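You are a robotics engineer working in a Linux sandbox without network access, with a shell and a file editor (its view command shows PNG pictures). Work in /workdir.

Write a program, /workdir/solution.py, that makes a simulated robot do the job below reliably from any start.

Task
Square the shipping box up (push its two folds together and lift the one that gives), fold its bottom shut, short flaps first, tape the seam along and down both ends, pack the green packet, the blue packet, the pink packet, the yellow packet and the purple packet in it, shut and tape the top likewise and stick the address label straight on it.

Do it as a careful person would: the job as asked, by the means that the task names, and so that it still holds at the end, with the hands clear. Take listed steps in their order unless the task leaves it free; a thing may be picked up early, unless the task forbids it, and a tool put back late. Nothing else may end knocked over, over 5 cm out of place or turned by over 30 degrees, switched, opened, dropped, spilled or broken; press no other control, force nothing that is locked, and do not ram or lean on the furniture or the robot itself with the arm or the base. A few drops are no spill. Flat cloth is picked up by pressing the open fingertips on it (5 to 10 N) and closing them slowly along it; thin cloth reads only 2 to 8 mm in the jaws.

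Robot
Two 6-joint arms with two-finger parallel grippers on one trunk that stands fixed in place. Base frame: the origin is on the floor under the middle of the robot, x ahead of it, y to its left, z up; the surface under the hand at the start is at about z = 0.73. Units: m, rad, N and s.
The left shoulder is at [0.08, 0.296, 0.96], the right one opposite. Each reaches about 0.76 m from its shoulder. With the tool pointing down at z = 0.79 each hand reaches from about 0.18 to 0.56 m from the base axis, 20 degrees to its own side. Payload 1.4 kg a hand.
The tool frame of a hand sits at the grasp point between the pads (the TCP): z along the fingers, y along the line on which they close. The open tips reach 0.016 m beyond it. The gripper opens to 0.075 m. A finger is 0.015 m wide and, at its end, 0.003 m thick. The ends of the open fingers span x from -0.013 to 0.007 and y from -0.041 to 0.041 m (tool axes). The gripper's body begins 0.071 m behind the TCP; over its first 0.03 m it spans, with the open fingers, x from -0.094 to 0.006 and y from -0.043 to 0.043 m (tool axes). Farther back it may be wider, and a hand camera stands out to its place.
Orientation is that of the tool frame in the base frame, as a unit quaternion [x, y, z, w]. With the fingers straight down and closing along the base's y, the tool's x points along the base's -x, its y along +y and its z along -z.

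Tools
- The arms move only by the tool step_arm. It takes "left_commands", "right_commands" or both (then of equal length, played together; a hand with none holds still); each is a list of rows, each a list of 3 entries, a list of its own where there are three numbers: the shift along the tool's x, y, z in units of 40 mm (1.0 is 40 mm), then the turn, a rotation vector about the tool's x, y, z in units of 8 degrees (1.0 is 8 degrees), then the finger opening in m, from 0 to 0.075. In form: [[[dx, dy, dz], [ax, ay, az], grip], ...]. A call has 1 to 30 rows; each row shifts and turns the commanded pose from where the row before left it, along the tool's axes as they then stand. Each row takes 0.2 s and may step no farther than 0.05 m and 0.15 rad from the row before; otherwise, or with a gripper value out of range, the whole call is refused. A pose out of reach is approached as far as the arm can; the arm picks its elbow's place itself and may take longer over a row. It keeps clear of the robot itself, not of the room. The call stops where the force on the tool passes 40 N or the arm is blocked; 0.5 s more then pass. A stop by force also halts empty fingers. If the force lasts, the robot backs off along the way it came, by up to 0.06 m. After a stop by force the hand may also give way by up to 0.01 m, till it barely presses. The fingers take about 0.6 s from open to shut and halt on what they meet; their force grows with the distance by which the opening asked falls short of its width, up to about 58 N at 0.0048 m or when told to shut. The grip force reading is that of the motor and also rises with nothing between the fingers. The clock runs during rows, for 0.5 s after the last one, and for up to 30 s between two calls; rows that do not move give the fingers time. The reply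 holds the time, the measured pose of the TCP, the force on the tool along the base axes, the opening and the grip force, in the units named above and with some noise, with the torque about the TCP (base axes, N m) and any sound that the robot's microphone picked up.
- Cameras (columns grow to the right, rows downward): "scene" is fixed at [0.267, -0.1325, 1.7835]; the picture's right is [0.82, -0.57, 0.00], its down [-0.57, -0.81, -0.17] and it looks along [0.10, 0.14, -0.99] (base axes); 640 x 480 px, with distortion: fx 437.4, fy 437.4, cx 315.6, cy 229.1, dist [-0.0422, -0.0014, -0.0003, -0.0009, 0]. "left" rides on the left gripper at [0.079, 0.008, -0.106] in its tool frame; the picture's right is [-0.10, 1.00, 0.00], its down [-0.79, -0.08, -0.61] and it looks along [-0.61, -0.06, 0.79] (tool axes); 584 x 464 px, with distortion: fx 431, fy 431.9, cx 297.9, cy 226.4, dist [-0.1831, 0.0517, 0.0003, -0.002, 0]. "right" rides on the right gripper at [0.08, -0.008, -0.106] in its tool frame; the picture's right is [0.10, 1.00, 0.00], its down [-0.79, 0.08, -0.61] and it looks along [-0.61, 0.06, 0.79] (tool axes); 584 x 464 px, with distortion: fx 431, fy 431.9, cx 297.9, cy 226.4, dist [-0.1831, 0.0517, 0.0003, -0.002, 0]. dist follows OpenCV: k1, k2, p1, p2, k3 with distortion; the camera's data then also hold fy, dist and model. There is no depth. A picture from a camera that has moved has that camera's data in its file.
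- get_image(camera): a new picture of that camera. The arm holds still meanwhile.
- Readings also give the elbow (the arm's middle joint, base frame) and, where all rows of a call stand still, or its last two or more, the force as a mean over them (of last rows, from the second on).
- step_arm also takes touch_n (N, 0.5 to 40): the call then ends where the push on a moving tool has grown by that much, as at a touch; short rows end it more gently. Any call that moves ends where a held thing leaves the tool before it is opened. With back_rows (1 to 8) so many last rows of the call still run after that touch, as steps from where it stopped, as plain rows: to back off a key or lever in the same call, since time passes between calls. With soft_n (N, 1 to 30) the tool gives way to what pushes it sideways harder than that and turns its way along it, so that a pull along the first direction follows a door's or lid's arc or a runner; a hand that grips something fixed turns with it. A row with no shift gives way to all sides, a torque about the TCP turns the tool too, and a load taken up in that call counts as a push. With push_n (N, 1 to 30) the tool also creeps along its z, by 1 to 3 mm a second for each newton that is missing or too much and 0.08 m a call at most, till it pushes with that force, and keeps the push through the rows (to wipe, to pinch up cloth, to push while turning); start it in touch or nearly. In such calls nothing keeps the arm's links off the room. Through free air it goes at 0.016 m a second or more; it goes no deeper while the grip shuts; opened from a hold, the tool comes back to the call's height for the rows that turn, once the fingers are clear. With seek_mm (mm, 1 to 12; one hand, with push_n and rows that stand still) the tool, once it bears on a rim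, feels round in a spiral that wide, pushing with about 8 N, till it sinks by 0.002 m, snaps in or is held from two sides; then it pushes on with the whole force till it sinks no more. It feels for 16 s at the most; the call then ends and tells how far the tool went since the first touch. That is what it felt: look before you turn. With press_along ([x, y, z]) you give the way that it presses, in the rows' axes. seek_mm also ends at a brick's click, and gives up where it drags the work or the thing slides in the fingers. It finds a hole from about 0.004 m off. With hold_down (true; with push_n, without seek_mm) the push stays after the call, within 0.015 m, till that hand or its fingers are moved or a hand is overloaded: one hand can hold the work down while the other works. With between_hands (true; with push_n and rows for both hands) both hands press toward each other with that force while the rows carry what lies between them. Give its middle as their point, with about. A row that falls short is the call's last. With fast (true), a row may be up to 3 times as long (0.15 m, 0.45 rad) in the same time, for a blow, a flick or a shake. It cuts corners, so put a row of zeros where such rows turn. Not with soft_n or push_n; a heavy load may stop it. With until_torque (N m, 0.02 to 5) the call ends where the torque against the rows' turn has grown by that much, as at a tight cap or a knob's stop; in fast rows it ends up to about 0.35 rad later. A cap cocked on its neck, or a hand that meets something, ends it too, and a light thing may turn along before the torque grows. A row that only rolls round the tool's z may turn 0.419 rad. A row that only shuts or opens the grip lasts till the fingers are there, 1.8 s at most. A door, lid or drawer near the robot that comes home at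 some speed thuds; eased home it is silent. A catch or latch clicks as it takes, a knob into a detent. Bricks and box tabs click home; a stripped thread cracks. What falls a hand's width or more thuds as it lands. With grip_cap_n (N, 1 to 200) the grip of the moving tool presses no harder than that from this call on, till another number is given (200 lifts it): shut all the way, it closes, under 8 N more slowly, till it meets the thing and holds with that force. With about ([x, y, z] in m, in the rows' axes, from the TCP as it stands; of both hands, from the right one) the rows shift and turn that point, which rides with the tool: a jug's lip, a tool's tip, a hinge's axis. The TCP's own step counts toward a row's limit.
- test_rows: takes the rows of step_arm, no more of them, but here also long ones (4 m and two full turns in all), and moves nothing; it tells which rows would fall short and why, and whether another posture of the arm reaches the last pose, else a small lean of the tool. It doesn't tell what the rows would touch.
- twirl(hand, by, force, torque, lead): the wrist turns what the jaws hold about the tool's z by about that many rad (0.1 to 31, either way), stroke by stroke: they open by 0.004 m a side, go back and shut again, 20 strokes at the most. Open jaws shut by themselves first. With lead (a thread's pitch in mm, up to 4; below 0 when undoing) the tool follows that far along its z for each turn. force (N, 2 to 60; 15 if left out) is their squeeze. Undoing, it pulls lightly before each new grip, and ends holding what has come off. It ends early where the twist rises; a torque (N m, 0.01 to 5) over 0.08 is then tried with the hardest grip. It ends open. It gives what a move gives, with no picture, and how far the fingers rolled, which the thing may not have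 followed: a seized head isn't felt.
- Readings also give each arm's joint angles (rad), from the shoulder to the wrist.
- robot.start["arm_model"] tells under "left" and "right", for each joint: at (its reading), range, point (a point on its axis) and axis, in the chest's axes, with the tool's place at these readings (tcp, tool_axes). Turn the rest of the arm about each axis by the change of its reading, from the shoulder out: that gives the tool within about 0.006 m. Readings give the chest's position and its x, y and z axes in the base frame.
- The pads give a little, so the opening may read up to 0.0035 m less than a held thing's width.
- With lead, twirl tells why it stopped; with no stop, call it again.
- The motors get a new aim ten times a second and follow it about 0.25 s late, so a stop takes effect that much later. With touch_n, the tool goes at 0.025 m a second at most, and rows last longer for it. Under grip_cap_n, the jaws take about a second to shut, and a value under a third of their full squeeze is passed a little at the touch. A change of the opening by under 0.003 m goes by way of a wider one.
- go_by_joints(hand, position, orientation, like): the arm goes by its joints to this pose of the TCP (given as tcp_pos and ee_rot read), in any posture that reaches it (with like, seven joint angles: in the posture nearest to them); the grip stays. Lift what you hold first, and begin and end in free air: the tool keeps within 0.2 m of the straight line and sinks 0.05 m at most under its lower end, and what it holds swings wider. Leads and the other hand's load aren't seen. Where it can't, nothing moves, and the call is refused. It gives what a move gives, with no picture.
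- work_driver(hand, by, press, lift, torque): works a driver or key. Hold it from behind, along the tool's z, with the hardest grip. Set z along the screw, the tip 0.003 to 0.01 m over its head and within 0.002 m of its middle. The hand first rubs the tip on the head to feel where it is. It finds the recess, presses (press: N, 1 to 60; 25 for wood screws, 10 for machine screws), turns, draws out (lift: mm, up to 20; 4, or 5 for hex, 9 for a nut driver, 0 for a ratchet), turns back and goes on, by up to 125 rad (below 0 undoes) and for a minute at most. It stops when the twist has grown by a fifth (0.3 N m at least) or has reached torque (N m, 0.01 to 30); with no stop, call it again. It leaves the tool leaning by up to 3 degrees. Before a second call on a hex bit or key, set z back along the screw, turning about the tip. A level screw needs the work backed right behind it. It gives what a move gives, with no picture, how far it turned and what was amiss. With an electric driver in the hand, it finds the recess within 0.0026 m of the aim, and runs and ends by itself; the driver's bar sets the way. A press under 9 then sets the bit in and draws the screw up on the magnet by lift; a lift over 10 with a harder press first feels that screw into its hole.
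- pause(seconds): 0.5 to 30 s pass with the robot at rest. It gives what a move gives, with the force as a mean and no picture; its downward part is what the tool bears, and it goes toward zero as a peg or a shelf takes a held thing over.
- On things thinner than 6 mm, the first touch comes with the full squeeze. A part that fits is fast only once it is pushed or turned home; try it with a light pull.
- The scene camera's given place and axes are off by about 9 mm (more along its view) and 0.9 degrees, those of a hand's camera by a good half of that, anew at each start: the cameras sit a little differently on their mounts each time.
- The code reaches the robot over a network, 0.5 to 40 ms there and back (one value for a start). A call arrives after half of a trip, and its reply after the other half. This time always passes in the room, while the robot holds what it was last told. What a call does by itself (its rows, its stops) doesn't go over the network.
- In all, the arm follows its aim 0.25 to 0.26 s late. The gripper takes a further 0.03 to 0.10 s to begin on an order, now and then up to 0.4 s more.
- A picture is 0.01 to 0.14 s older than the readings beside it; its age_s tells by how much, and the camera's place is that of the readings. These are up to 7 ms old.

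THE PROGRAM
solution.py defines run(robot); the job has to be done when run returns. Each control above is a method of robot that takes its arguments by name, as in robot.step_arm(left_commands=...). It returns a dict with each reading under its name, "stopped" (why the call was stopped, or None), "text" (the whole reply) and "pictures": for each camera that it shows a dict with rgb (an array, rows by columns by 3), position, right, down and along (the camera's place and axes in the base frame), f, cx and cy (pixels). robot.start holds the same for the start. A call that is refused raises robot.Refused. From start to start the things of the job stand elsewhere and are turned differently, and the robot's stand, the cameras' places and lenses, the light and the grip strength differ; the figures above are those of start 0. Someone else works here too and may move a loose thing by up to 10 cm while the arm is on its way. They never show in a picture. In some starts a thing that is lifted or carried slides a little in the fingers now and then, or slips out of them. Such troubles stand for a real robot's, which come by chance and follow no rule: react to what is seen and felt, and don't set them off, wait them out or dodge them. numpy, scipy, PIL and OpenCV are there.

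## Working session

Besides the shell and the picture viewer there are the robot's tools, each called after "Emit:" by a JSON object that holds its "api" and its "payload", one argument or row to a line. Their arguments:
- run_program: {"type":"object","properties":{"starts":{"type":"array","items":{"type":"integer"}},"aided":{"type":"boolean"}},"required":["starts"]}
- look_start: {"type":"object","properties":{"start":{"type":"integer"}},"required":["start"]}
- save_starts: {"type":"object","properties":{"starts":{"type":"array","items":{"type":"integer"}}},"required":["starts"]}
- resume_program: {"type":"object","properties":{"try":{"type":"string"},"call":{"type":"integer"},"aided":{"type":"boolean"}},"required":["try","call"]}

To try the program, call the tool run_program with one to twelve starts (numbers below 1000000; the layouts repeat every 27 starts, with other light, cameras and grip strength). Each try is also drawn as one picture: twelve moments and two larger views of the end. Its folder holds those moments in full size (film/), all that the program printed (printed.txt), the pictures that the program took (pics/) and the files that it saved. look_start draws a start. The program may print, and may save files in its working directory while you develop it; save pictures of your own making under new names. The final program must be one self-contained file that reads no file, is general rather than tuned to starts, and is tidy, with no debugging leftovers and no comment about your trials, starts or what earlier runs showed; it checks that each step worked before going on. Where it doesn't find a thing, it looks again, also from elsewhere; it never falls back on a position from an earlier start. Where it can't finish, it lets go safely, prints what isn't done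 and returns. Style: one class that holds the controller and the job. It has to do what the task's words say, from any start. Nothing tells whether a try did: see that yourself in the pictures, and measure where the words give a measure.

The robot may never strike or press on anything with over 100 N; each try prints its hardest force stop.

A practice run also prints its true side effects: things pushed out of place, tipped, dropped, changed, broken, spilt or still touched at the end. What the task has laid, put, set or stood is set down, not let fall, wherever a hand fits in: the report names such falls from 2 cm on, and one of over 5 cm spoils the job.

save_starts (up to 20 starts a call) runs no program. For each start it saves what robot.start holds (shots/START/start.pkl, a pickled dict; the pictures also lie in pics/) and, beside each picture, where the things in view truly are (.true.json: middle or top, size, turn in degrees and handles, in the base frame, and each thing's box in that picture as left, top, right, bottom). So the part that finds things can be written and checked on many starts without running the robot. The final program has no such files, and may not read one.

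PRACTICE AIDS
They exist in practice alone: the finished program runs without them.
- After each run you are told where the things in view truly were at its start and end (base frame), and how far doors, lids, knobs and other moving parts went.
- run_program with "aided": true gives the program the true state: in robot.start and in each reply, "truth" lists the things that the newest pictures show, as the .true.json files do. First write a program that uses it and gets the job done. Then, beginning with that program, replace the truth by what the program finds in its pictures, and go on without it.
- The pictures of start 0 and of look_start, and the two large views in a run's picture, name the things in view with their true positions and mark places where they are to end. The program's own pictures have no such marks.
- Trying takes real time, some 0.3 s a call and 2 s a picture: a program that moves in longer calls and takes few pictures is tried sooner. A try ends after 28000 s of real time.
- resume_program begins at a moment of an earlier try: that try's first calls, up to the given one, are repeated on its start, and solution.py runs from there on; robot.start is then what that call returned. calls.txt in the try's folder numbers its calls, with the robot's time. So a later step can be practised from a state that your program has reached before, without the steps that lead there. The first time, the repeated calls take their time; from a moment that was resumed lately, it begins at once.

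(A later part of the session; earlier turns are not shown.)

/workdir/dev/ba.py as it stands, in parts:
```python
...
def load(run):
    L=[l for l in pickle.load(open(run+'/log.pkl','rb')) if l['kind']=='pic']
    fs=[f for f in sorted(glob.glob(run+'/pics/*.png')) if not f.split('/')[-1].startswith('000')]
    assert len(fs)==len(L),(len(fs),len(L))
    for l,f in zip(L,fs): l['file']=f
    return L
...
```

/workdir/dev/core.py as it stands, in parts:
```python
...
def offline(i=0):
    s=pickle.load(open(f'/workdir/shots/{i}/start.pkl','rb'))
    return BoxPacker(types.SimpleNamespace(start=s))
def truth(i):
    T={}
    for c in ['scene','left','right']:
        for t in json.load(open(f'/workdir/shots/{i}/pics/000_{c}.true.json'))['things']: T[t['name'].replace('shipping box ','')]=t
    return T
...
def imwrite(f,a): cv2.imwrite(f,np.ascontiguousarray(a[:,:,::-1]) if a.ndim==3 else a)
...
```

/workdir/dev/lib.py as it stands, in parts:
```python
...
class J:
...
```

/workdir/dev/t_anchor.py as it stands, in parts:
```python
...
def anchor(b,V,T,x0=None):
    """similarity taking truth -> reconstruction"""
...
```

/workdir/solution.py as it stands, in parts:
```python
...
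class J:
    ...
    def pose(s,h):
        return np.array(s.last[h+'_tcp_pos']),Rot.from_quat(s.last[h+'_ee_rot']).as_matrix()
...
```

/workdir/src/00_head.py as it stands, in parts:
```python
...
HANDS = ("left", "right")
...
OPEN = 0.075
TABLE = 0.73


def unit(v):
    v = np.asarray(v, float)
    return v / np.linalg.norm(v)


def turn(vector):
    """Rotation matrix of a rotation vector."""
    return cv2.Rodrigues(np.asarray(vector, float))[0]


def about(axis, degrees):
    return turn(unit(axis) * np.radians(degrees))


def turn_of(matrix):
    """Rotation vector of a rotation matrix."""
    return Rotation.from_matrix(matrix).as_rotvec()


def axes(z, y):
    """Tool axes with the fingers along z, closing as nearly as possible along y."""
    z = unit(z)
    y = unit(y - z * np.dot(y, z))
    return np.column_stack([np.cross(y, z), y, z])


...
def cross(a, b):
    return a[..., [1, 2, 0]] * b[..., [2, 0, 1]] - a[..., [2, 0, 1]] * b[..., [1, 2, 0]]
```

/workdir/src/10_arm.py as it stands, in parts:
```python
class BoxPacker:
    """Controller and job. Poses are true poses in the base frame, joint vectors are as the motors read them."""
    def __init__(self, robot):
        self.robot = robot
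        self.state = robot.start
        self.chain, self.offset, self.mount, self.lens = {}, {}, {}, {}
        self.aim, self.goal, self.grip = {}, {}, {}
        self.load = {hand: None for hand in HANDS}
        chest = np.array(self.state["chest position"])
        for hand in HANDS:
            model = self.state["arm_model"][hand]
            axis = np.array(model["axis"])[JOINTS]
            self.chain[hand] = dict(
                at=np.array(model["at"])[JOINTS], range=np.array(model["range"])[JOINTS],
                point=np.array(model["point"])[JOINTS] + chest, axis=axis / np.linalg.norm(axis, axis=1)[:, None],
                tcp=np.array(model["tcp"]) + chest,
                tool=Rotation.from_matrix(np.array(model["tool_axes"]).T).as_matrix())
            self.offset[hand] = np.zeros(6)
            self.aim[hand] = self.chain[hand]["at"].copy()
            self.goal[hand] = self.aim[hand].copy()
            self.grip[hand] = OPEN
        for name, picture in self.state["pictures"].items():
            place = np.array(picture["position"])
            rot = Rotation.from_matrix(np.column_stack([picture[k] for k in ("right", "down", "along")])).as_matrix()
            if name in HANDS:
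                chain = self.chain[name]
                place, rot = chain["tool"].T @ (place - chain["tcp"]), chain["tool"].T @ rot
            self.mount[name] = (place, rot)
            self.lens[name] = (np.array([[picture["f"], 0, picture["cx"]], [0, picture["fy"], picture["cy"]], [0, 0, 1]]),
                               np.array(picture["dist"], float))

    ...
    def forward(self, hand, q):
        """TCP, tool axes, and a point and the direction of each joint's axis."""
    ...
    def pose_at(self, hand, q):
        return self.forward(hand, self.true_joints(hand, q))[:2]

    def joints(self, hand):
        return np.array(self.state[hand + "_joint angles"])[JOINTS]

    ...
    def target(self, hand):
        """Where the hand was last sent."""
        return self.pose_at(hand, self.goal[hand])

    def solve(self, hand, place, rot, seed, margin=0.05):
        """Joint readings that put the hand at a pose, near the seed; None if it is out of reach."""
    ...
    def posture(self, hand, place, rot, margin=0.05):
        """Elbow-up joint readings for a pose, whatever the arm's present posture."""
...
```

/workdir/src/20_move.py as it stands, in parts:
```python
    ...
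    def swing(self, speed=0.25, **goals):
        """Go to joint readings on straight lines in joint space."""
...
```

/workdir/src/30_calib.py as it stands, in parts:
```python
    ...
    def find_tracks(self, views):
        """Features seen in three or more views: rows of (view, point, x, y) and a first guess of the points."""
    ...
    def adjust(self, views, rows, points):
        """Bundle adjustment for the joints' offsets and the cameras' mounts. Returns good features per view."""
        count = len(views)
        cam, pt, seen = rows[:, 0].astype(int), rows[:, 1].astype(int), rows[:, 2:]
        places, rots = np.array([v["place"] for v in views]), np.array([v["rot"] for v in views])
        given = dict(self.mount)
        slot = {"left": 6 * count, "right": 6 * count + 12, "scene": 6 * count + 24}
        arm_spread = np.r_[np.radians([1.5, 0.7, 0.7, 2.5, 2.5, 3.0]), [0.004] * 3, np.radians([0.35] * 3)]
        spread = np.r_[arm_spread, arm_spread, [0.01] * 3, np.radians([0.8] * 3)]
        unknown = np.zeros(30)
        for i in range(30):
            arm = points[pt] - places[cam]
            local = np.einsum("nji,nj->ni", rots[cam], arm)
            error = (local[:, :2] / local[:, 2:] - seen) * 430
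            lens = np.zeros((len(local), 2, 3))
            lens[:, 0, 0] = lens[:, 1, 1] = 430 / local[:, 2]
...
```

```bash
cd /workdir; python3 - <<'E'
import re
p='src/00_head.py';s=open(p).read()
s=s.replace('''TABLE = 0.73
''','''TABLE = 0.73

# Postures (joint readings, the same for both arms): out of the way, and a tour that shows every joint's offset.
PARK = np.array([-0.45, -0.5, 1.9, 1.1, 1.57, 0.0])
TOUR = np.array([[0.0, -0.5, 1.9, 1.2, 1.5, -1.7], [0.7, -0.1, 2.4, 0.1, 2.2, -1.7], [0.9, 0.7, 1.2, 1.1, 2.3, -1.8],
                 [0.7, 0.7, 1.1, 0.9, 1.4, -1.3], [-0.1, 0.7, 1.4, 1.2, 0.8, -0.1], [0.4, 0.0, 2.3, 0.0, 0.8, 1.8],
                 [-0.1, 0.5, 1.4, 1.4, 0.8, 1.8], [0.9, 0.5, 1.1, 1.3, 1.8, 1.6], [0.3, 0.0, 1.7, 1.3, 1.5, 0.3]])
''')
open(p,'w').write(s)
p='src/30_calib.py';s=open(p).read()
s=s.replace("[0.004] * 3, np.radians([0.35] * 3)]","0.004, 0.004, 0.007, np.radians([0.35] * 3)]")
s+='''    def calibrate(self):
        """Look at the table from many postures and work out where the hands and the cameras truly are."""
        self.swing(left=PARK, right=PARK)
        views = [self.look("scene")]
        for hand in HANDS:
            for q in TOUR - np.eye(6)[0] * (0.3 if hand == "left" else 0.0):
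                self.swing(**{hand: q})
                views.append(self.look(hand))
            self.swing(**{hand: PARK})
        self.adjust(views, *self.find_tracks(views))
        return views

    def shift_frame(self, rot, shift, views=()):
        """Restate the arms, the scene camera and the views in a frame moved by rot and shift."""
        for chain in self.chain.values():
            chain.update(point=chain["point"] @ rot.T + shift, axis=chain["axis"] @ rot.T,
                         tcp=rot @ chain["tcp"] + shift, tool=rot @ chain["tool"])
        self.mount["scene"] = (rot @ self.mount["scene"][0] + shift, rot @ self.mount["scene"][1])
        for view in views:
            view["place"], view["rot"] = rot @ view["place"] + shift, rot @ view["rot"]

'''
open(p,'w').write(s)
E
cat > dev/harness.py <<'E'

# ======================= development harness =======================
import pickle, time, base64, zlib, traceback, copy
np.set_printoptions(precision=4,suppress=True,linewidth=200)
class Spy:
    def __init__(s,robot,dev): s.r=robot; s.start=robot.start; s.Refused=robot.Refused; s.dev=dev
    def __getattr__(s,name):
        def call(**kw):
            r=getattr(s.r,name)(**kw); s.dev.heard(name,kw,r); return r
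        return call
class Dev(BoxPacker):
    SKIP=('robot','state','records','out','T')
    def __init__(s,robot,saved=None):
        s.records=[]; s.out=open('log.txt','w'); s.T={}; s.calls=0; s.tag=''
        if saved and 'calls' in saved:
            s.robot=Spy(robot,s); s.state=robot.start if 'left_tcp_pos' in robot.start else saved['state']
            s.__dict__.update({k:v for k,v in saved.items() if k not in s.SKIP})
        else:
            BoxPacker.__init__(s,Spy(robot,s))
            if saved: s.__dict__.update(saved)
        s.see(robot.start)
    def see(s,r):
        for t in r.get('truth') or []: s.T[t['name'].replace('shipping box ','')]=dict(t,call=s.calls)
    def say(s,*a):
        print('#%d'%s.calls,*a,file=s.out,flush=True)
    def heard(s,name,kw,r):
        s.calls+=1; s.see(r)
        s.records.append(dict(n=s.calls,name=name,kw=kw,aim=copy.deepcopy(s.aim),goal=copy.deepcopy(s.goal),load=dict(s.load),reply={k:v for k,v in r.items() if k!='pictures'}))
        if 'left_tcp_pos' in r and name!='test_rows':
            s.state=r; o='%.1f'%r['clock']
            for h in HANDS:
                if h+'_commands' in kw or kw.get('hand')==h:
                    p,R=s.pose(h); g,G=s.target(h)
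                    o+=' |%s %s e%s %.1fd F%s g%.1f/%.0f'%(h[0],p.round(3),((p-g)*1000).round(1),np.degrees(np.linalg.norm(turn_of(R@G.T))),np.round(r[h+'_ft_force']).astype(int),r[h+'_finger_gap']*1000,r[h+'_finger_force'])
            extra=[l for l in r['text'].split('\n') if not l.startswith(('clock','left_','right_','chest','left joints','right joints'))]
            s.say(o,r['stopped'] or '',' '.join(extra))
    def look(s,name):
        v=BoxPacker.look(s,name)
        cv2.imwrite('v%04d_%s.png'%(s.calls,name),v['rgb'][:,:,::-1])
        s.records[-1]['view']={k:x for k,x in v.items() if k!='rgb'}; v['n']=s.calls
        return v
    def tell(s,*cams):
        for c in cams or ('scene',): s.look(c)
        b=s.T.get('shipping box')
        if b: s.say('BOX',b['centre'],'yaw',b['yaw'],'tilt',b['tilt'],'' if b['call']==s.calls else 'OLD',' '.join('%s=%.0f'%(k.replace(' bottom flap','B').replace(' top flap','T').replace(' wall','W'),t['now']) for k,t in sorted(s.T.items()) if 'now' in t and t['call']>s.calls-3))
    def mark(s,name):
        d={k:v for k,v in s.__dict__.items() if k not in s.SKIP}; d['state']={k:v for k,v in s.state.items() if k!='pictures'}
        pickle.dump(d,open('ck_%s.pkl'%name,'wb')); s.say('MARK',name)
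def run(robot):
    saved=None
    if SAVED:
        saved=pickle.loads(zlib.decompress(base64.b64decode(SAVED)))
        if 'calls' not in saved: saved=saved.get(tuple(np.round(robot.start['pictures']['scene']['position'],3)))
    d=Dev(robot,saved)
    try: main(d)
    except Exception: print(traceback.format_exc()[-900:]); d.say(traceback.format_exc())
    finally:
        d.mark('end'); pickle.dump(d.records,open('rec.pkl','wb'))
E
cat > dev/mk.py <<'E'
#!/usr/bin/env python3
"""mk.py exp.py [checkpoint.pkl | cal]"""
import sys,glob,pickle,base64,zlib
src=''.join(open(f).read() for f in sorted(glob.glob('/workdir/src/*.py')))
saved=''
if len(sys.argv)>2:
    f='/workdir/dev/cal.pkl' if sys.argv[2]=='cal' else sys.argv[2]
    raw=open(f,'rb').read(); saved=base64.b64encode(zlib.compress(raw)).decode()
    d=pickle.loads(raw)
    if 'calls' in d: print('resume at call',d['calls'])
open('/workdir/solution.py','w').write(src+open('/workdir/dev/harness.py').read()+open(sys.argv[1]).read()+'\nSAVED=%r\n'%saved)
compile(open('/workdir/solution.py').read(),'s','exec')
E
chmod +x dev/mk.py
cat > dev/e1.py <<'E'
def main(d):
    V=d.calibrate()
    pickle.dump(V,open('views.pkl','wb'))
E
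dev/mk.py dev/e1.py; cd dev; python3 - <<'E'
from core import *
b=offline(9)
for h in HANDS:
    Q=[PARK]+list(TOUR-np.eye(6)[0]*(0.3 if h=='left' else 0))+[PARK]
    for a,c in zip(Q,Q[1:]):
        ps=np.array([b.forward(h,a+(c-a)*s)[0] for s in np.linspace(0,1,9)]);print(h,ps[-1].round(2),ps[:,2].min().round(3),ps[:,0].max().round(3))
E
```

```text
left [0.29 0.41 1.09] 1.073 0.294
left [0.43 0.29 0.97] 0.973 0.429
left [0.53 0.15 0.97] 0.973 0.533
left [0.56 0.1  0.94] 0.934 0.559
left [0.43 0.34 0.9 ] 0.888 0.559
left [0.41 0.12 1.  ] 0.903 0.45
left [0.47 0.31 1.01] 0.993 0.474
left [0.43 0.04 1.01] 0.985 0.47
left [0.32 0.28 1.01] 1.006 0.431
left [0.27 0.4  1.07] 1.009 0.323
right [ 0.31 -0.33  1.09] 1.073 0.315
right [ 0.41 -0.18  0.97] 0.973 0.415
right [ 0.47 -0.02  0.97] 0.973 0.467
right [0.48 0.03 0.94] 0.934 0.479
right [ 0.43 -0.22  0.9 ] 0.887 0.483
right [ 0.34 -0.02  1.  ] 0.903 0.427
right [ 0.45 -0.19  1.01] 0.993 0.455
right [0.34 0.06 1.01] 0.985 0.455
right [ 0.3  -0.2   1.01] 1.006 0.345
right [ 0.27 -0.4   1.07] 1.009 0.313
```

Emit:
{"api": "run_program", "payload": {
  "starts": [9,7,2,16]
}}

```text
start 9: the program ran to its end; ended at 54 s after 40 calls; force stops 0; side effects: none; picture: runs/006_start9/film.png
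truly, at the start (base frame, m): shipping box middle [0.415, 0.185, 0.732], turned -90.0 degrees; green packet middle [0.61, 0.27, 0.746], turned -87.0 degrees; shipping box inside top [0.37, 0.185, 0.818], turned -90.0 degrees; blue packet middle [0.61, 0.15, 0.745], turned -92.0 degrees; pink packet middle [0.654, 0.033, 0.742], turned -7.0 degrees; yellow packet middle [0.651, -0.132, 0.744], turned -78.0 degrees; purple packet middle [0.391, -0.2, 0.742], turned 75.0 degrees; address label middle [0.48, -0.2, 0.805], turned -90.0 degrees; shipping box back bottom flap middle [0.321, 0.015, 0.742], turned to 0.0 degrees (shut 90.0, open 0.0); shipping box back wall middle [0.415, 0.015, 0.742], turned to 178.0 degrees (shut 90.0, open 0.0); shipping box left bottom flap middle [0.325, 0.22, 0.739], turned to 0.0 degrees (shut 90.0, open 0.0); shipping box back top flap middle [0.509, 0.015, 0.742], turned to 0.0 degrees (shut 90.0, open 0.0); label feeder middle [0.506, -0.2, 0.767], turned -90.0 degrees; shipping box front bottom flap middle [0.321, 0.185, 0.732], turned to 0.0 degrees (shut 90.0, open 0.0); shipping box left wall middle [0.415, 0.22, 0.739], turned to 2.0 degrees (shut 90.0, open 0.0); shipping box left top flap middle [0.505, 0.22, 0.739], turned to 0.0 degrees (shut 90.0, open 0.0)
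truly, at the end (base frame, m): shipping box middle [0.415, 0.185, 0.732], turned -90.0 degrees; green packet middle [0.61, 0.27, 0.746], turned -87.0 degrees; shipping box inside top [0.37, 0.185, 0.818], turned -90.0 degrees; blue packet middle [0.61, 0.15, 0.745], turned -92.0 degrees; pink packet middle [0.654, 0.033, 0.742], turned -7.0 degrees; yellow packet middle [0.651, -0.132, 0.744], turned -78.0 degrees; purple packet middle [0.391, -0.2, 0.742], turned 75.0 degrees; address label middle [0.48, -0.2, 0.805], turned -90.0 degrees; shipping box left bottom flap middle [0.325, 0.22, 0.739], turned to 0.0 degrees (shut 90.0, open 0.0); red tape gun middle [0.474, 0.409, 0.759], turned 10.0 degrees; shipping box left wall middle [0.415, 0.22, 0.739], turned to 2.0 degrees (shut 90.0, open 0.0); shipping box front bottom flap middle [0.321, 0.185, 0.732], turned to 0.0 degrees (shut 90.0, open 0.0); label feeder middle [0.506, -0.2, 0.767], turned -90.0 degrees; shipping box left top flap middle [0.505, 0.22, 0.739], turned to 0.0 degrees (shut 90.0, open 0.0)
truly, parts that move: shipping box back bottom flap turns from 90 (shut) to 0 (open) degrees: 0 at the start, 0 to 0 on the way, 0 at the end; shipping box back wall turns from 90 (shut) to 0 (open) degrees: 178 at the start, 178 to 178 on the way, 178 at the end; shipping box left bottom flap turns from 90 (shut) to 0 (open) degrees: 0 at the start, 0 to 0 on the way, 0 at the end; shipping box back top flap turns from 90 (shut) to 0 (open) degrees: 0 at the start, 0 to 0 on the way, 0 at the end; shipping box front bottom flap turns from 90 (shut) to 0 (open) degrees: 0 at the start, 0 to 0 on the way, 0 at the end; shipping box left wall turns from 90 (shut) to 0 (open) degrees: 2 at the start, 2 to 2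 on the way, 2 at the end; shipping box left top flap turns from 90 (shut) to 0 (open) degrees: 0 at the start, 0 to 0 on the way, 0 at the end; shipping box front top flap turns from 90 (shut) to 0 (open) degrees: 0 at the start, 0 to 0 on the way, 0 at the end

start 7: the program ran to its end; ended at 52 s after 40 calls; force stops 0; side effects: none; picture: runs/006_start7/film.png
truly, at the start (base frame, m): shipping box middle [0.285, 0.19, 0.732], turned -83.0 degrees; green packet middle [0.548, 0.239, 0.746], turned -90.0 degrees; shipping box inside top [0.24, 0.185, 0.818], turned -83.0 degrees; blue packet middle [0.507, 0.136, 0.745], turned 25.0 degrees; pink packet middle [0.536, 0.002, 0.742], turned -68.0 degrees; yellow packet middle [0.542, -0.089, 0.744], turned 175.0 degrees; purple packet middle [0.22, -0.175, 0.742], turned -158.0 degrees; address label middle [0.372, -0.186, 0.805], turned -72.0 degrees; shipping box left wall middle [0.28, 0.225, 0.739], turned to 2.0 degrees (shut 90.0, open 0.0); shipping box left top flap middle [0.369, 0.236, 0.739], turned to 0.0 degrees (shut 90.0, open 0.0); shipping box front top flap middle [0.378, 0.202, 0.732], turned to 0.0 degrees (shut 90.0, open 0.0); shipping box left bottom flap middle [0.191, 0.214, 0.739], turned to 0.0 degrees (shut 90.0, open 0.0); shipping box front bottom flap middle [0.191, 0.179, 0.732], turned to 0.0 degrees (shut 90.0, open 0.0); red rag middle [0.405, -0.638, 0.747]; shipping box back wall middle [0.305, 0.022, 0.742], turned to 178.0 degrees (shut 90.0, open 0.0); shipping box back top flap middle [0.398, 0.033, 0.742], turned to 0.0 degrees (shut 90.0, open 0.0)
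truly, at the end (base frame, m): green packet middle [0.548, 0.239, 0.746], turned -90.0 degrees; shipping box inside top [0.24, 0.185, 0.818], turned -83.0 degrees; blue packet middle [0.507, 0.136, 0.745], turned 25.0 degrees; pink packet middle [0.536, 0.002, 0.742], turned -68.0 degrees; yellow packet middle [0.542, -0.089, 0.744], turned 175.0 degrees; purple packet middle [0.22, -0.175, 0.742], turned -158.0 degrees; address label middle [0.372, -0.186, 0.805], turned -72.0 degrees; shipping box left wall middle [0.28, 0.225, 0.739], turned to 2.0 degrees (shut 90.0, open 0.0); shipping box left top flap middle [0.369, 0.236, 0.739], turned to 0.0 degrees (shut 90.0, open 0.0); shipping box left bottom flap middle [0.191, 0.214, 0.739], turned to 0.0 degrees (shut 90.0, open 0.0); label feeder middle [0.397, -0.178, 0.767], turned -72.0 degrees; red tape gun middle [0.496, 0.427, 0.759], turned 10.0 degrees; shipping box front top flap middle [0.378, 0.202, 0.732], turned to 0.0 degrees (shut 90.0, open 0.0); shipping box front bottom flap middle [0.191, 0.179, 0.732], turned to 0.0 degrees (shut 90.0, open 0.0); small tub middle [-0.06, 0.648, 1.0], turned 90.0 degrees; red rag middle [0.405, -0.638, 0.747]
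truly, parts that move: shipping box left wall turns from 90 (shut) to 0 (open) degrees: 2 at the start, 2 to 2 on the way, 2 at the end; shipping box left top flap turns from 90 (shut) to 0 (open) degrees: 0 at the start, 0 to 0 on the way, 0 at the end; shipping box front top flap turns from 90 (shut) to 0 (open) degrees: 0 at the start, 0 to 0 on the way, 0 at the end; shipping box left bottom flap turns from 90 (shut) to 0 (open) degrees: 0 at the start, 0 to 0 on the way, 0 at the end; shipping box front bottom flap turns from 90 (shut) to 0 (open) degrees: 0 at the start, 0 to 0 on the way, 0 at the end; shipping box back wall turns from 90 (shut) to 0 (open) degrees: 178 at the start, 178 to 178 on the way, 178 at the end; shipping box back top flap turns from 90 (shut) to 0 (open) degrees: 0 at the start, 0 to 0 on the way, 0 at the end; shipping box back bottom flap turns from 90 (shut) to 0 (open) degrees: 0 at the start, 0 to 0 on the way, 0 at the end

start 2: the program ran to its end; ended at 53 s after 40 calls; force stops 0; side effects: none; picture: runs/006_start2/film.png
truly, at the start (base frame, m): shipping box middle [0.492, 0.249, 0.732], turned -95.0 degrees; green packet middle [0.677, 0.343, 0.746], turned -101.0 degrees; shipping box inside top [0.448, 0.253, 0.818], turned -95.0 degrees; blue packet middle [0.683, 0.221, 0.745], turned -145.0 degrees; pink packet middle [0.641, -0.158, 0.742], turned -95.0 degrees; yellow packet middle [0.664, -0.052, 0.744], turned 37.0 degrees; purple packet middle [0.403, -0.128, 0.742], turned 137.0 degrees; address label middle [0.516, -0.13, 0.805], turned -89.0 degrees; shipping box left bottom flap middle [0.406, 0.292, 0.739], turned to 0.0 degrees (shut 90.0, open 0.0); shipping box front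 bottom flap middle [0.399, 0.257, 0.732], turned to 0.0 degrees (shut 90.0, open 0.0); shipping box back bottom flap middle [0.384, 0.088, 0.742], turned to 0.0 degrees (shut 90.0, open 0.0); shipping box left wall middle [0.495, 0.284, 0.739], turned to 2.0 degrees (shut 90.0, open 0.0); red rag middle [0.555, -0.588, 0.747]; shipping box right bottom flap middle [0.384, 0.052, 0.735], turned to -0.0 degrees (shut 90.0, open 0.0); shipping box back wall middle [0.477, 0.08, 0.742], turned to 178.0 degrees (shut 90.0, open 0.0); shipping box left top flap middle [0.585, 0.276, 0.739], turned to 0.0 degrees (shut 90.0, open 0.0)
truly, at the end (base frame, m): shipping box middle [0.492, 0.249, 0.732], turned -95.0 degrees; green packet middle [0.677, 0.343, 0.746], turned -101.0 degrees; shipping box inside top [0.448, 0.253, 0.818], turned -95.0 degrees; blue packet middle [0.683, 0.221, 0.745], turned -145.0 degrees; pink packet middle [0.641, -0.158, 0.742], turned -95.0 degrees; yellow packet middle [0.664, -0.052, 0.744], turned 37.0 degrees; purple packet middle [0.403, -0.128, 0.742], turned 137.0 degrees; address label middle [0.516, -0.13, 0.805], turned -89.0 degrees; shipping box left bottom flap middle [0.406, 0.292, 0.739], turned to 0.0 degrees (shut 90.0, open 0.0); shipping box front bottom flap middle [0.399, 0.257, 0.732], turned to 0.0 degrees (shut 90.0, open 0.0); shipping box left wall middle [0.495, 0.284, 0.739], turned to 2.0 degrees (shut 90.0, open 0.0)
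truly, parts that move: shipping box left bottom flap turns from 90 (shut) to 0 (open) degrees: 0 at the start, 0 to 0 on the way, 0 at the end; shipping box front bottom flap turns from 90 (shut) to 0 (open) degrees: 0 at the start, 0 to 0 on the way, 0 at the end; shipping box back bottom flap turns from 90 (shut) to 0 (open) degrees: 0 at the start, 0 to 0 on the way, 0 at the end; shipping box left wall turns from 90 (shut) to 0 (open) degrees: 2 at the start, 2 to 2 on the way, 2 at the end; shipping box right bottom flap turns from 90 (shut) to 0 (open) degrees: -0 at the start, -0 to -0 on the way, -0 at the end; shipping box back wall turns from 90 (shut) to 0 (open) degrees: 178 at the start, 178 to 178 on the way, 178 at the end; shipping box left top flap turns from 90 (shut) to 0 (open) degrees: 0 at the start, 0 to 0 on the way, 0 at the end; shipping box front top flap turns from 90 (shut) to 0 (open) degrees: 0 at the start, 0 to 0 on the way, 0 at the end

start 16: the program ran to its end; ended at 52 s after 40 calls; force stops 0; side effects: none; picture: runs/006_start16/film.png
truly, at the start (base frame, m): shipping box middle [0.415, 0.235, 0.732], turned -90.0 degrees; green packet middle [0.61, 0.32, 0.746], turned -87.0 degrees; shipping box inside top [0.37, 0.235, 0.818], turned -90.0 degrees; blue packet middle [0.61, 0.2, 0.745], turned -92.0 degrees; pink packet middle [0.633, 0.083, 0.742], turned -59.0 degrees; yellow packet middle [0.649, -0.114, 0.744], turned -131.0 degrees; purple packet middle [0.293, -0.139, 0.742], turned 33.0 degrees; address label middle [0.48, -0.15, 0.805], turned -90.0 degrees; red rag middle [0.505, -0.588, 0.747]; shipping box left bottom flap middle [0.325, 0.27, 0.739], turned to 0.0 degrees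 (shut 90.0, open 0.0); shipping box front bottom flap middle [0.321, 0.235, 0.732], turned to 0.0 degrees (shut 90.0, open 0.0); shipping box left wall middle [0.415, 0.27, 0.739], turned to 2.0 degrees (shut 90.0, open 0.0); shipping box back bottom flap middle [0.321, 0.065, 0.742], turned to 0.0 degrees (shut 90.0, open 0.0); label feeder middle [0.506, -0.15, 0.767], turned -90.0 degrees; shipping box left top flap middle [0.505, 0.27, 0.739], turned to 0.0 degrees (shut 90.0, open 0.0); white rag tray middle [0.635, -0.585, 0.742], turned -90.0 degrees
truly, at the end (base frame, m): shipping box middle [0.415, 0.235, 0.732], turned -90.0 degrees; green packet middle [0.61, 0.32, 0.746], turned -87.0 degrees; shipping box inside top [0.37, 0.235, 0.818], turned -90.0 degrees; blue packet middle [0.61, 0.2, 0.745], turned -92.0 degrees; pink packet middle [0.633, 0.083, 0.742], turned -59.0 degrees; yellow packet middle [0.649, -0.114, 0.744], turned -131.0 degrees; purple packet middle [0.293, -0.139, 0.742], turned 33.0 degrees; address label middle [0.48, -0.15, 0.805], turned -90.0 degrees; shipping box left bottom flap middle [0.325, 0.27, 0.739], turned to 0.0 degrees (shut 90.0, open 0.0); tub's lid middle [0.04, 0.698, 1.048], turned 90.0 degrees; small tub middle [0.04, 0.698, 1.0], turned 90.0 degrees; shipping box front bottom flap middle [0.321, 0.235, 0.732], turned to 0.0 degrees (shut 90.0, open 0.0); shipping box left wall middle [0.415, 0.27, 0.739], turned to 2.0 degrees (shut 90.0, open 0.0); red tape gun middle [0.474, 0.459, 0.759], turned 10.0 degrees; shipping box left top flap middle [0.505, 0.27, 0.739], turned to 0.0 degrees (shut 90.0, open 0.0); red rag middle [0.505, -0.588, 0.747]
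truly, parts that move: shipping box left bottom flap turns from 90 (shut) to 0 (open) degrees: 0 at the start, 0 to 0 on the way, 0 at the end; shipping box front bottom flap turns from 90 (shut) to 0 (open) degrees: 0 at the start, 0 to 0 on the way, 0 at the end; shipping box left wall turns from 90 (shut) to 0 (open) degrees: 2 at the start, 2 to 2 on the way, 2 at the end; shipping box back bottom flap turns from 90 (shut) to 0 (open) degrees: 0 at the start, 0 to 0 on the way, 0 at the end; shipping box left top flap turns from 90 (shut) to 0 (open) degrees: 0 at the start, 0 to 0 on the way, 0 at the end; shipping box front top flap turns from 90 (shut) to 0 (open) degrees: 0 at the start, 0 to 0 on the way, 0 at the end; shipping box back wall turns from 90 (shut) to 0 (open) degrees: 178 at the start, 178 to 178 on the way, 178 at the end; shipping box back top flap turns from 90 (shut) to 0 (open) degrees: 0 at the start, 0 to 0 on the way, 0 at the end
```

```bash
cd /workdir; ls runs | tail -4; cat runs/*_start7/log.txt | cut -c1-200 | head -30
```

```text
006_start16
006_start2
006_start7
006_start9
#1 1.9 |l [0.271 0.401 1.069] e[ 2.3  0.2 -1.2] 0.7d F[ 5 -1  5] g75.0/0 |r [ 0.269 -0.399  1.072] e[0.7 1.2 2.2] 0.8d F[ 2 -2  4] g74.9/0  
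#3 5.2 |l [0.294 0.407 1.085] e[1.5 2.1 2.1] 1.0d F[1 1 1] g75.0/0  
#5 6.9 |l [0.428 0.287 0.974] e[ 1.5 -2.   6. ] 1.1d F[2 1 3] g75.0/0  
#7 8.8 |l [0.53  0.153 0.968] e[-1.3  2.9  2.1] 1.0d F[-2  2 -1] g75.0/0  
#9 11.2 |l [0.552 0.106 0.926] e[-4.   1.3 -4.3] 1.0d F[-10   3  -2] g75.0/0  
#11 15.5 |l [0.434 0.336 0.897] e[ 2.8  1.1 -0.9] 0.9d F[-1 -1  1] g75.0/0  
#13 17.9 |l [0.415 0.119 0.995] e[ 2.1  1.8 -3.4] 0.4d F[ 6  2 -2] g75.0/0  
#15 20.2 |l [0.466 0.311 1.001] e[-2.3 -2.7 -0.4] 0.8d F[-6 -5 -3] g75.0/0  
#17 23.4 |l [0.425 0.042 0.995] e[-3.8  1.5 -4.8] 1.2d F[-6  5 -5] g75.0/0  
#19 25.3 |l [0.322 0.275 1.007] e[ 1.3 -0.5  0.8] 0.6d F[ 6 -1  2] g75.0/0  
#21 26.9 |l [0.27  0.398 1.07 ] e[ 1.1 -2.3  0.5] 0.8d F[ 3 -1  5] g75.0/0  
#22 30.6 |r [ 0.314 -0.335  1.084] e[ 0.6 -2.8  1.2] 0.8d F[-2  0 -2] g74.9/0  
#24 32.4 |r [ 0.408 -0.183  0.971] e[ 1.2 -1.6  3.4] 0.7d F[1 0 3] g74.9/0  
#26 34.1 |r [ 0.466 -0.019  0.967] e[-0.2 -1.1  0.8] 1.2d F[-5 -7 -1] g74.9/0  
#28 36.5 |r [0.473 0.032 0.931] e[-3.3 -0.9  1.4] 0.7d F[-10  -7  -2] g74.9/0  
#30 40.7 |r [ 0.427 -0.225  0.895] e[ 1.9 -0.4 -3.3] 1.1d F[ 7 -1  0] g74.9/0  
#32 43.0 |r [ 0.348 -0.023  0.994] e[ 4.3 -1.  -3.7] 0.7d F[4 0 0] g74.9/0  
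#34 45.4 |r [ 0.451 -0.189  1.001] e[-3.3  3.3  0. ] 1.2d F[-2  0 -1] g74.9/0  
#36 48.5 |r [0.335 0.053 0.996] e[-1.1 -3.4 -3.3] 1.3d F[-4 -6 -4] g74.9/0  
#38 50.5 |r [ 0.302 -0.2    1.007] e[ 0.2 -0.2  0.2] 0.6d F[4 2 3] g74.9/0  
#40 52.3 |r [ 0.269 -0.399  1.07 ] e[0.2 1.6 0.4] 0.7d F[2 0 4] g74.9/0  
#40 MARK end
```

```bash
cd /workdir/dev; cat > t_fric.py <<'E'
from core import *
import sys
for s in (9,7,2,16):
    b=offline(s);R=pickle.load(open(f'/workdir/runs/006_start{s}/rec.pkl','rb'))
    for h in HANDS:
        prev=b.chain[h]['at'];E=[];D=[];Tq=[]
        for r in R:
            if r['name']=='step_arm' and h+'_commands' in r['kw']:
                q=np.array(r['reply'][h+'_joint angles'])[JOINTS];a=r['aim'][h]
                p,_,P,A=b.forward(h,q);J=np.vstack([cross(A,p-P).T,A.T])
                E.append(a-q);D.append(np.sign(a-prev)*(abs(a-prev)>0.05));prev=a
                Tq.append(J.T@np.r_[r['reply'][h+'_ft_force'],r['reply'][h+'_moment']])
        E,D,Tq=map(np.array,(E,D,Tq))
        fit=np.array([np.linalg.lstsq(np.c_[D[:,i],np.ones(len(D))],E[:,i],rcond=None)[0] for i in range(6)])
        res=E-D*fit[:,0]-fit[:,1]
        print(s,h,'fric mrad',(fit[:,0]*1000).round(1),'bias',(fit[:,1]*1000).round(1),'res',(res.std(0)*1000).round(1),'kp',np.array([np.polyfit(E[:,i],Tq[:,i],1)[0] for i in range(6)]).round(0))
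print(np.c_[E*1000,Tq].round(2))
E
python3 t_fric.py
cat > mkcal.py <<'E'
from core import *
from t_anchor import anchor
import os
cal=pickle.load(open('cal.pkl','rb')) if os.path.exists('cal.pkl') else {}
for run in sys.argv[1:]:
    s=int(run.split('start')[1]);b=offline(s);key=tuple(np.round(b.state['pictures']['scene']['position'],3));m0=dict(b.mount)
    ck=pickle.load(open(run+'/ck_end.pkl','rb'));V=pickle.load(open(run+'/views.pkl','rb'))
    for k in ('chain','offset','mount'): setattr(b,k,ck[k])
    print(s,*[np.degrees(b.offset[h]).round(1) for h in HANDS],*[((b.mount[h][0]-m0[h][0])*1000).round(1) for h in HANDS])
    x=anchor(b,V,truth(s));C=np.array([.5,0,.75]);R=turn(x[3:6]).T
    b.shift_frame(R,C-R@(C+x[:3]),V)
    cal[key]={k:getattr(b,k) for k in ('chain','offset','mount')}
    pickle.dump((cal[key],V),open('/workdir/dev/views%d.pkl'%s,'wb'))
pickle.dump(cal,open('cal.pkl','wb'))
E
python3 mkcal.py ../runs/006_start*
```

```text
9 left fric mrad [ 7.2 12.9 11.3  8.   8.6  7.9] bias [ 0.6 -1.6  1.5 -0.9  0.3  0.8] res [3.1 4.1 5.2 4.8 4.6 3.4] kp [-85.  28. -79.   2.   1.  -3.]
9 right fric mrad [ 3.6 14.1 15.7 11.   6.   5.2] bias [ 1.   2.6 -3.8  0.8 -0.   1.1] res [2.8 4.5 5.9 3.7 3.2 4.5] kp [-133.   13.  -71.   18.    2.    9.]
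7 left fric mrad [ 3.9 12.2 15.5  5.1  6.9  5.9] bias [-1.7 -0.6 -0.5 -1.5 -1.8 -1.2] res [2.5 4.1 5.3 6.8 2.9 4.5] kp [-144.   30. -106.   63.    1.   11.]
7 right fric mrad [ 5.3 12.5 11.3 11.   7.5  4.6] bias [ 0.5  0.3 -0.3 -1.2  0.1  1.5] res [3.  4.1 5.4 5.  3.4 2.8] kp [ -36.   18. -107.   10.   -3.    7.]
2 left fric mrad [ 7.6 10.2  8.5  6.7 10.3  9.3] bias [-1.   0.2  0.9 -3.1 -0.7 -0.6] res [3.6 3.5 6.4 3.1 4.  3. ] kp [-63.  16. -79.  39.  11.  -3.]
2 right fric mrad [ 4.2  8.6 11.2  7.6  8.1  8.4] bias [ 0.   3.  -2.1 -1.6 -1.3 -0.6] res [2.7 5.  6.  6.2 3.6 4. ] kp [ -98.   38. -110.   36.   10.    0.]
16 left fric mrad [ 4.3 11.8 12.5 11.   8.6  7. ] bias [ 0.3  0.8  0.8 -2.5 -1.2  0.6] res [2.5 5.4 6.7 4.4 7.5 3.9] kp [-82.  -8. -80.  23.   4.  -5.]
16 right fric mrad [ 3.9 12.7 16.1  9.7  9.3  5.9] bias [ 0.7  3.  -2.2 -2.3  1.1 -1.3] res [1.8 5.9 4.3 6.  4.2 5.2] kp [-130.   27.  -85.   41.  -10.   -3.]
[[ -7.    -6.    13.   -15.     6.     5.     0.27  -0.37  -0.72  -0.22  -0.18  -0.03]
 [  5.    -1.     3.    10.    -8.   -12.    -0.26  -0.21  -0.13  -0.01   0.17   0.08]
 [  4.     8.    18.   -19.     6.   -14.    -0.22  -0.62  -0.39  -0.02   0.25  -0.03]
 [  5.    18.   -15.     9.    14.    -8.    -1.96   0.65   2.06   1.37  -0.05   0.49]
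 [ -3.    16.   -21.    -2.    -7.     4.     0.33   2.11   3.36   2.44  -0.09   0.37]
 [ -2.     5.     7.     4.   -13.     6.     0.1   -0.34  -0.34  -0.13  -0.03  -0.06]
 [  6.    -9.     7.    -9.    -8.     6.    -1.18  -0.12  -1.48  -0.62   0.6    0.2 ]
 [ -2.    20.   -21.    11.     4.     6.     1.23   0.04   1.4    0.93   0.27  -0.35]
 [  3.    -6.   -19.    -4.    11.    -9.    -0.12   1.18   1.64   1.05  -0.03  -0.16]
 [ -0.   -12.    16.   -11.    -4.    -2.    -0.26  -0.37  -1.38  -0.89   0.1    0.11]
 [ -5.   -13.    20.   -19.    11.    -2.     0.36  -0.28  -0.77  -0.39  -0.31   0.12]]
16 [ 1.8 -0.7  0.  -3.  -2.6  0.9] [-2.1 -0.6 -0.   3.7  1.8  0.8] [ 4.4  0.2 -2.2] [ 2.3  1.9 -0.6]
anchor [ -5.4 -21.8  -6.6] [-2.9   0.36 -2.15] 0.0051 med px 1.05
2 [-0.9 -0.3 -0.1  1.5  0.3  0.9] [ 1.1 -0.2 -0.5 -0.3  1.1  1.5] [-1.7  0.7 -4.9] [-0.8 -2.   1.1]
anchor [-4.4  5.8 -3. ] [-0.21  0.75  0.84] 0.0004 med px 0.49
7 [ 1.   0.1 -0.1  1.5  0.9 -0.5] [-0.6 -0.   0.3  2.4 -0.5 -2.9] [-1.1 -3.3 -0.2] [ 5.1 -2.3  1.3]
anchor [-13.5  -4.2  -5.6] [-0.01  1.17 -0.57] -0.0001 med px 0.48
9 [-1.3  0.  -0.   0.8 -1.8 -0.4] [ 0.3 -0.2  0.2 -1.1 -1.  -0.2] [1.2 5.1 1.5] [ 5.4 -2.5 -8.4]
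anchor [-3.8  4.6 -5.7] [-0.04  0.8   0.63] -0.0042 med px 0.02
```

```bash
cd /workdir; cat > src/20_move.py <<'E'
    # ---------------------------------------------------------------- motion

    def send(self, tracks, **options):
        """Play joint tracks (hand -> list of (joints, opening), a row each). False if the robot stopped early."""
        count = max(len(track) for track in tracks.values())
        for first in range(0, count, 30):
            commands = {}
            for hand, track in tracks.items():
                place, rot = self.forward(hand, self.aim[hand])[:2]
                rows = []
                for i in range(first, min(count, first + 30)):
                    q, self.grip[hand] = track[min(i, len(track) - 1)]
                    bound = np.maximum(FRICTION, np.abs(self.lead[hand]) - np.abs(q - self.goal[hand]))
                    self.lead[hand] = np.clip(self.lead[hand] + 4 * (q - self.goal[hand]), -bound, bound)
                    self.goal[hand], self.aim[hand] = q, q + self.lead[hand]
                    new_place, new_rot = self.forward(hand, self.aim[hand])[:2]
                    rows.append([(rot.T @ (new_place - place) / 0.04).tolist(),
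                                 (np.degrees(turn_of(rot.T @ new_rot)) / 8).tolist(), float(self.grip[hand])])
                    place, rot = new_place, new_rot
                commands[hand + "_commands"] = rows
            self.state = self.robot.step_arm(**commands, **options)
            if self.state["stopped"] or "out of reach" in self.state["text"]:
                for hand in tracks:
                    self.goal[hand], self.aim[hand], self.lead[hand] = self.joints(hand), self.joints(hand), np.zeros(6)
                return False
        return True

    @staticmethod
    def rows_between(a, b, speed):
        """How many rows it takes from one pose to another."""
        return max(np.linalg.norm(b[0] - a[0]) / min(0.034, speed * 0.2),
                   np.linalg.norm(turn_of(a[1].T @ b[1])) / min(0.095, speed * 0.8))

    def swing(self, speed=0.2, **goals):
        """Go to joint readings on straight lines in joint space."""
        count = 1
        for hand, q in goals.items():
            poses = [self.forward(hand, self.goal[hand] + (q - self.goal[hand]) * s) for s in np.linspace(0, 1, 9)]
            count = max(count, int(np.ceil(8 * max(self.rows_between(a, b, speed) for a, b in zip(poses, poses[1:])))))
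        return self.send({hand: [(self.goal[hand] + (q - self.goal[hand]) * (i + 1) / count, self.grip[hand])
                                 for i in range(count)] for hand, q in goals.items()})

    def plan(self, routes, speed=0.1, seeds=None):
        """Joint tracks along straight lines through waypoints (place, axes[, opening]); None if out of reach."""
        q = {hand: (seeds or self.goal)[hand] for hand in routes}
        here = {hand: (*self.pose_at(hand, q[hand]), self.grip[hand]) for hand in routes}
        tracks = {hand: [] for hand in routes}
        for k in range(max(len(route) for route in routes.values())):
            there = {hand: (tuple(route[min(k, len(route) - 1)]) + here[hand][2:])[:3] for hand, route in routes.items()}
            count = max(1, int(np.ceil(max(self.rows_between(here[hand], there[hand], speed) for hand in routes))))
            for hand in routes:
                (place, rot, _), (end, end_rot, opening) = here[hand], there[hand]
                twist = turn_of(rot.T @ end_rot)
                for s in np.arange(1, count + 1) / count:
                    step = self.solve(hand, place + (end - place) * s, rot @ turn(twist * s), q[hand])
                    if step is None or np.abs(step - q[hand]).max() > 0.45:
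                        return None
                    q[hand] = step
                    tracks[hand].append((step, opening))
            here = there
        return tracks

    def move(self, speed=0.1, wait=0, options=None, **routes):
        """Move one hand or both through a waypoint or a list of them."""
        tracks = self.plan({hand: route if isinstance(route, list) else [route] for hand, route in routes.items()}, speed)
        if tracks is None:
            raise RuntimeError("a pose is out of reach")
        return self.send({hand: track + track[-1:] * wait for hand, track in tracks.items()}, **(options or {}))

    def settle(self, *hands, tolerance=0.0015):
        """Work the joints through their friction till the hands are where they were sent."""
        for _ in range(3):
            off = [hand for hand in hands if np.linalg.norm(self.pose(hand)[0] - self.target(hand)[0]) > tolerance]
            if not off:
                return
            for hand in off:
                error, lead = self.goal[hand] - self.joints(hand), self.lead[hand]
                push = np.where(error * lead > 0, lead + np.clip(error, -0.008, 0.008), np.sign(error) * FRICTION)
                self.lead[hand] = np.where(np.abs(error) > 0.0015, push, lead)
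            self.send({hand: [(self.goal[hand], self.grip[hand])] for hand in off})

    def fingers(self, wait=3, options=None, **openings):
        return self.send({hand: [(self.goal[hand], opening)] * wait for hand, opening in openings.items()}, **(options or {}))

    def reach(self, speed=0.2, **poses):
        """Swing to poses in free air."""
        goals = {hand: self.posture(hand, *pose[:2]) for hand, pose in poses.items()}
        if any(q is None for q in goals.values()):
            raise RuntimeError("a pose is out of reach")
        self.grip.update({hand: pose[2] for hand, pose in poses.items() if len(pose) > 2})
        return self.swing(speed, **goals)

E
python3 - <<'E'
p='src/00_head.py';s=open(p).read()
s=s.replace('''TABLE = 0.73
''','''TABLE = 0.73
FRICTION = np.array([0.005, 0.012, 0.0125, 0.009, 0.008, 0.007])  # rad by which a joint trails its aim
''')
open(p,'w').write(s)
p='src/10_arm.py';s=open(p).read()
s=s.replace("self.aim, self.goal, self.grip = {}, {}, {}","self.aim, self.goal, self.lead, self.grip = {}, {}, {}, {}").replace("            self.grip[hand] = OPEN\n","            self.lead[hand] = np.zeros(6)\n            self.grip[hand] = OPEN\n")
open(p,'w').write(s)
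E
cat > dev/e2.py <<'E'
def main(d):
    d.swing(left=PARK,right=PARK); d.tell()
    b=d.T['shipping box']; c=np.array(b['centre']); ey=about(Z,b['yaw']+90)@Y; ex=np.cross(ey,Z)
    c[2]=TABLE
    # look at the right gripper with the left camera
    d.reach(right=(np.array([0.45,0.0,0.86]),axes(-Z,Y),0.04),left=(np.array([0.45,0.22,0.88]),axes([0,-0.5,-1],X)))
    d.look('left')
    d.reach(right=(np.array([0.45,0.0,0.86]),axes(-Z,-X),0.04)); d.look('left')
    RL=axes(-Z*np.cos(.6)-ey*np.sin(.6),ey); RR=axes(-Z,ex)
    pl=lambda y,z:c+ey*y+Z*z-RL[:,2]*0.016
    pr=lambda y,z:c+ey*y+Z*z-RR[:,2]*0.016-RR[:,0]*0.007
    d.reach(left=(pl(0.135,0.08),RL,0.0),right=(pr(-0.30,0.1),RR,0.05))
    d.move(left=(pl(0.135,0.02),RL),right=(pr(-0.298,0.02),RR)); d.settle(*HANDS); d.look('left');d.look('right')
    d.move(0.04,left=(pl(0.135,-0.001),RL),right=(pr(-0.298,0.001),RR)); d.tell()
    d.move(0.02,left=(pl(0.123,-0.001),RL),right=(pr(-0.284,0.001),RR)); d.tell('scene','right')
    arc=lambda a:(pr(-0.12-0.17*np.cos(np.radians(a))+0.006,0.17*np.sin(np.radians(a))-0.005),RR)
    for rng in ((4,7,10),(15,20,30),(40,50,60),(70,80,90)):
        d.move(0.04,right=[arc(a) for a in rng]); d.tell('scene','right')
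    d.mark('sq')
    for a in (80,70,60,45):
        d.move(0.04,right=arc(a)); d.tell()
E
dev/mk.py dev/e2.py cal
```

```text
(no output)
```

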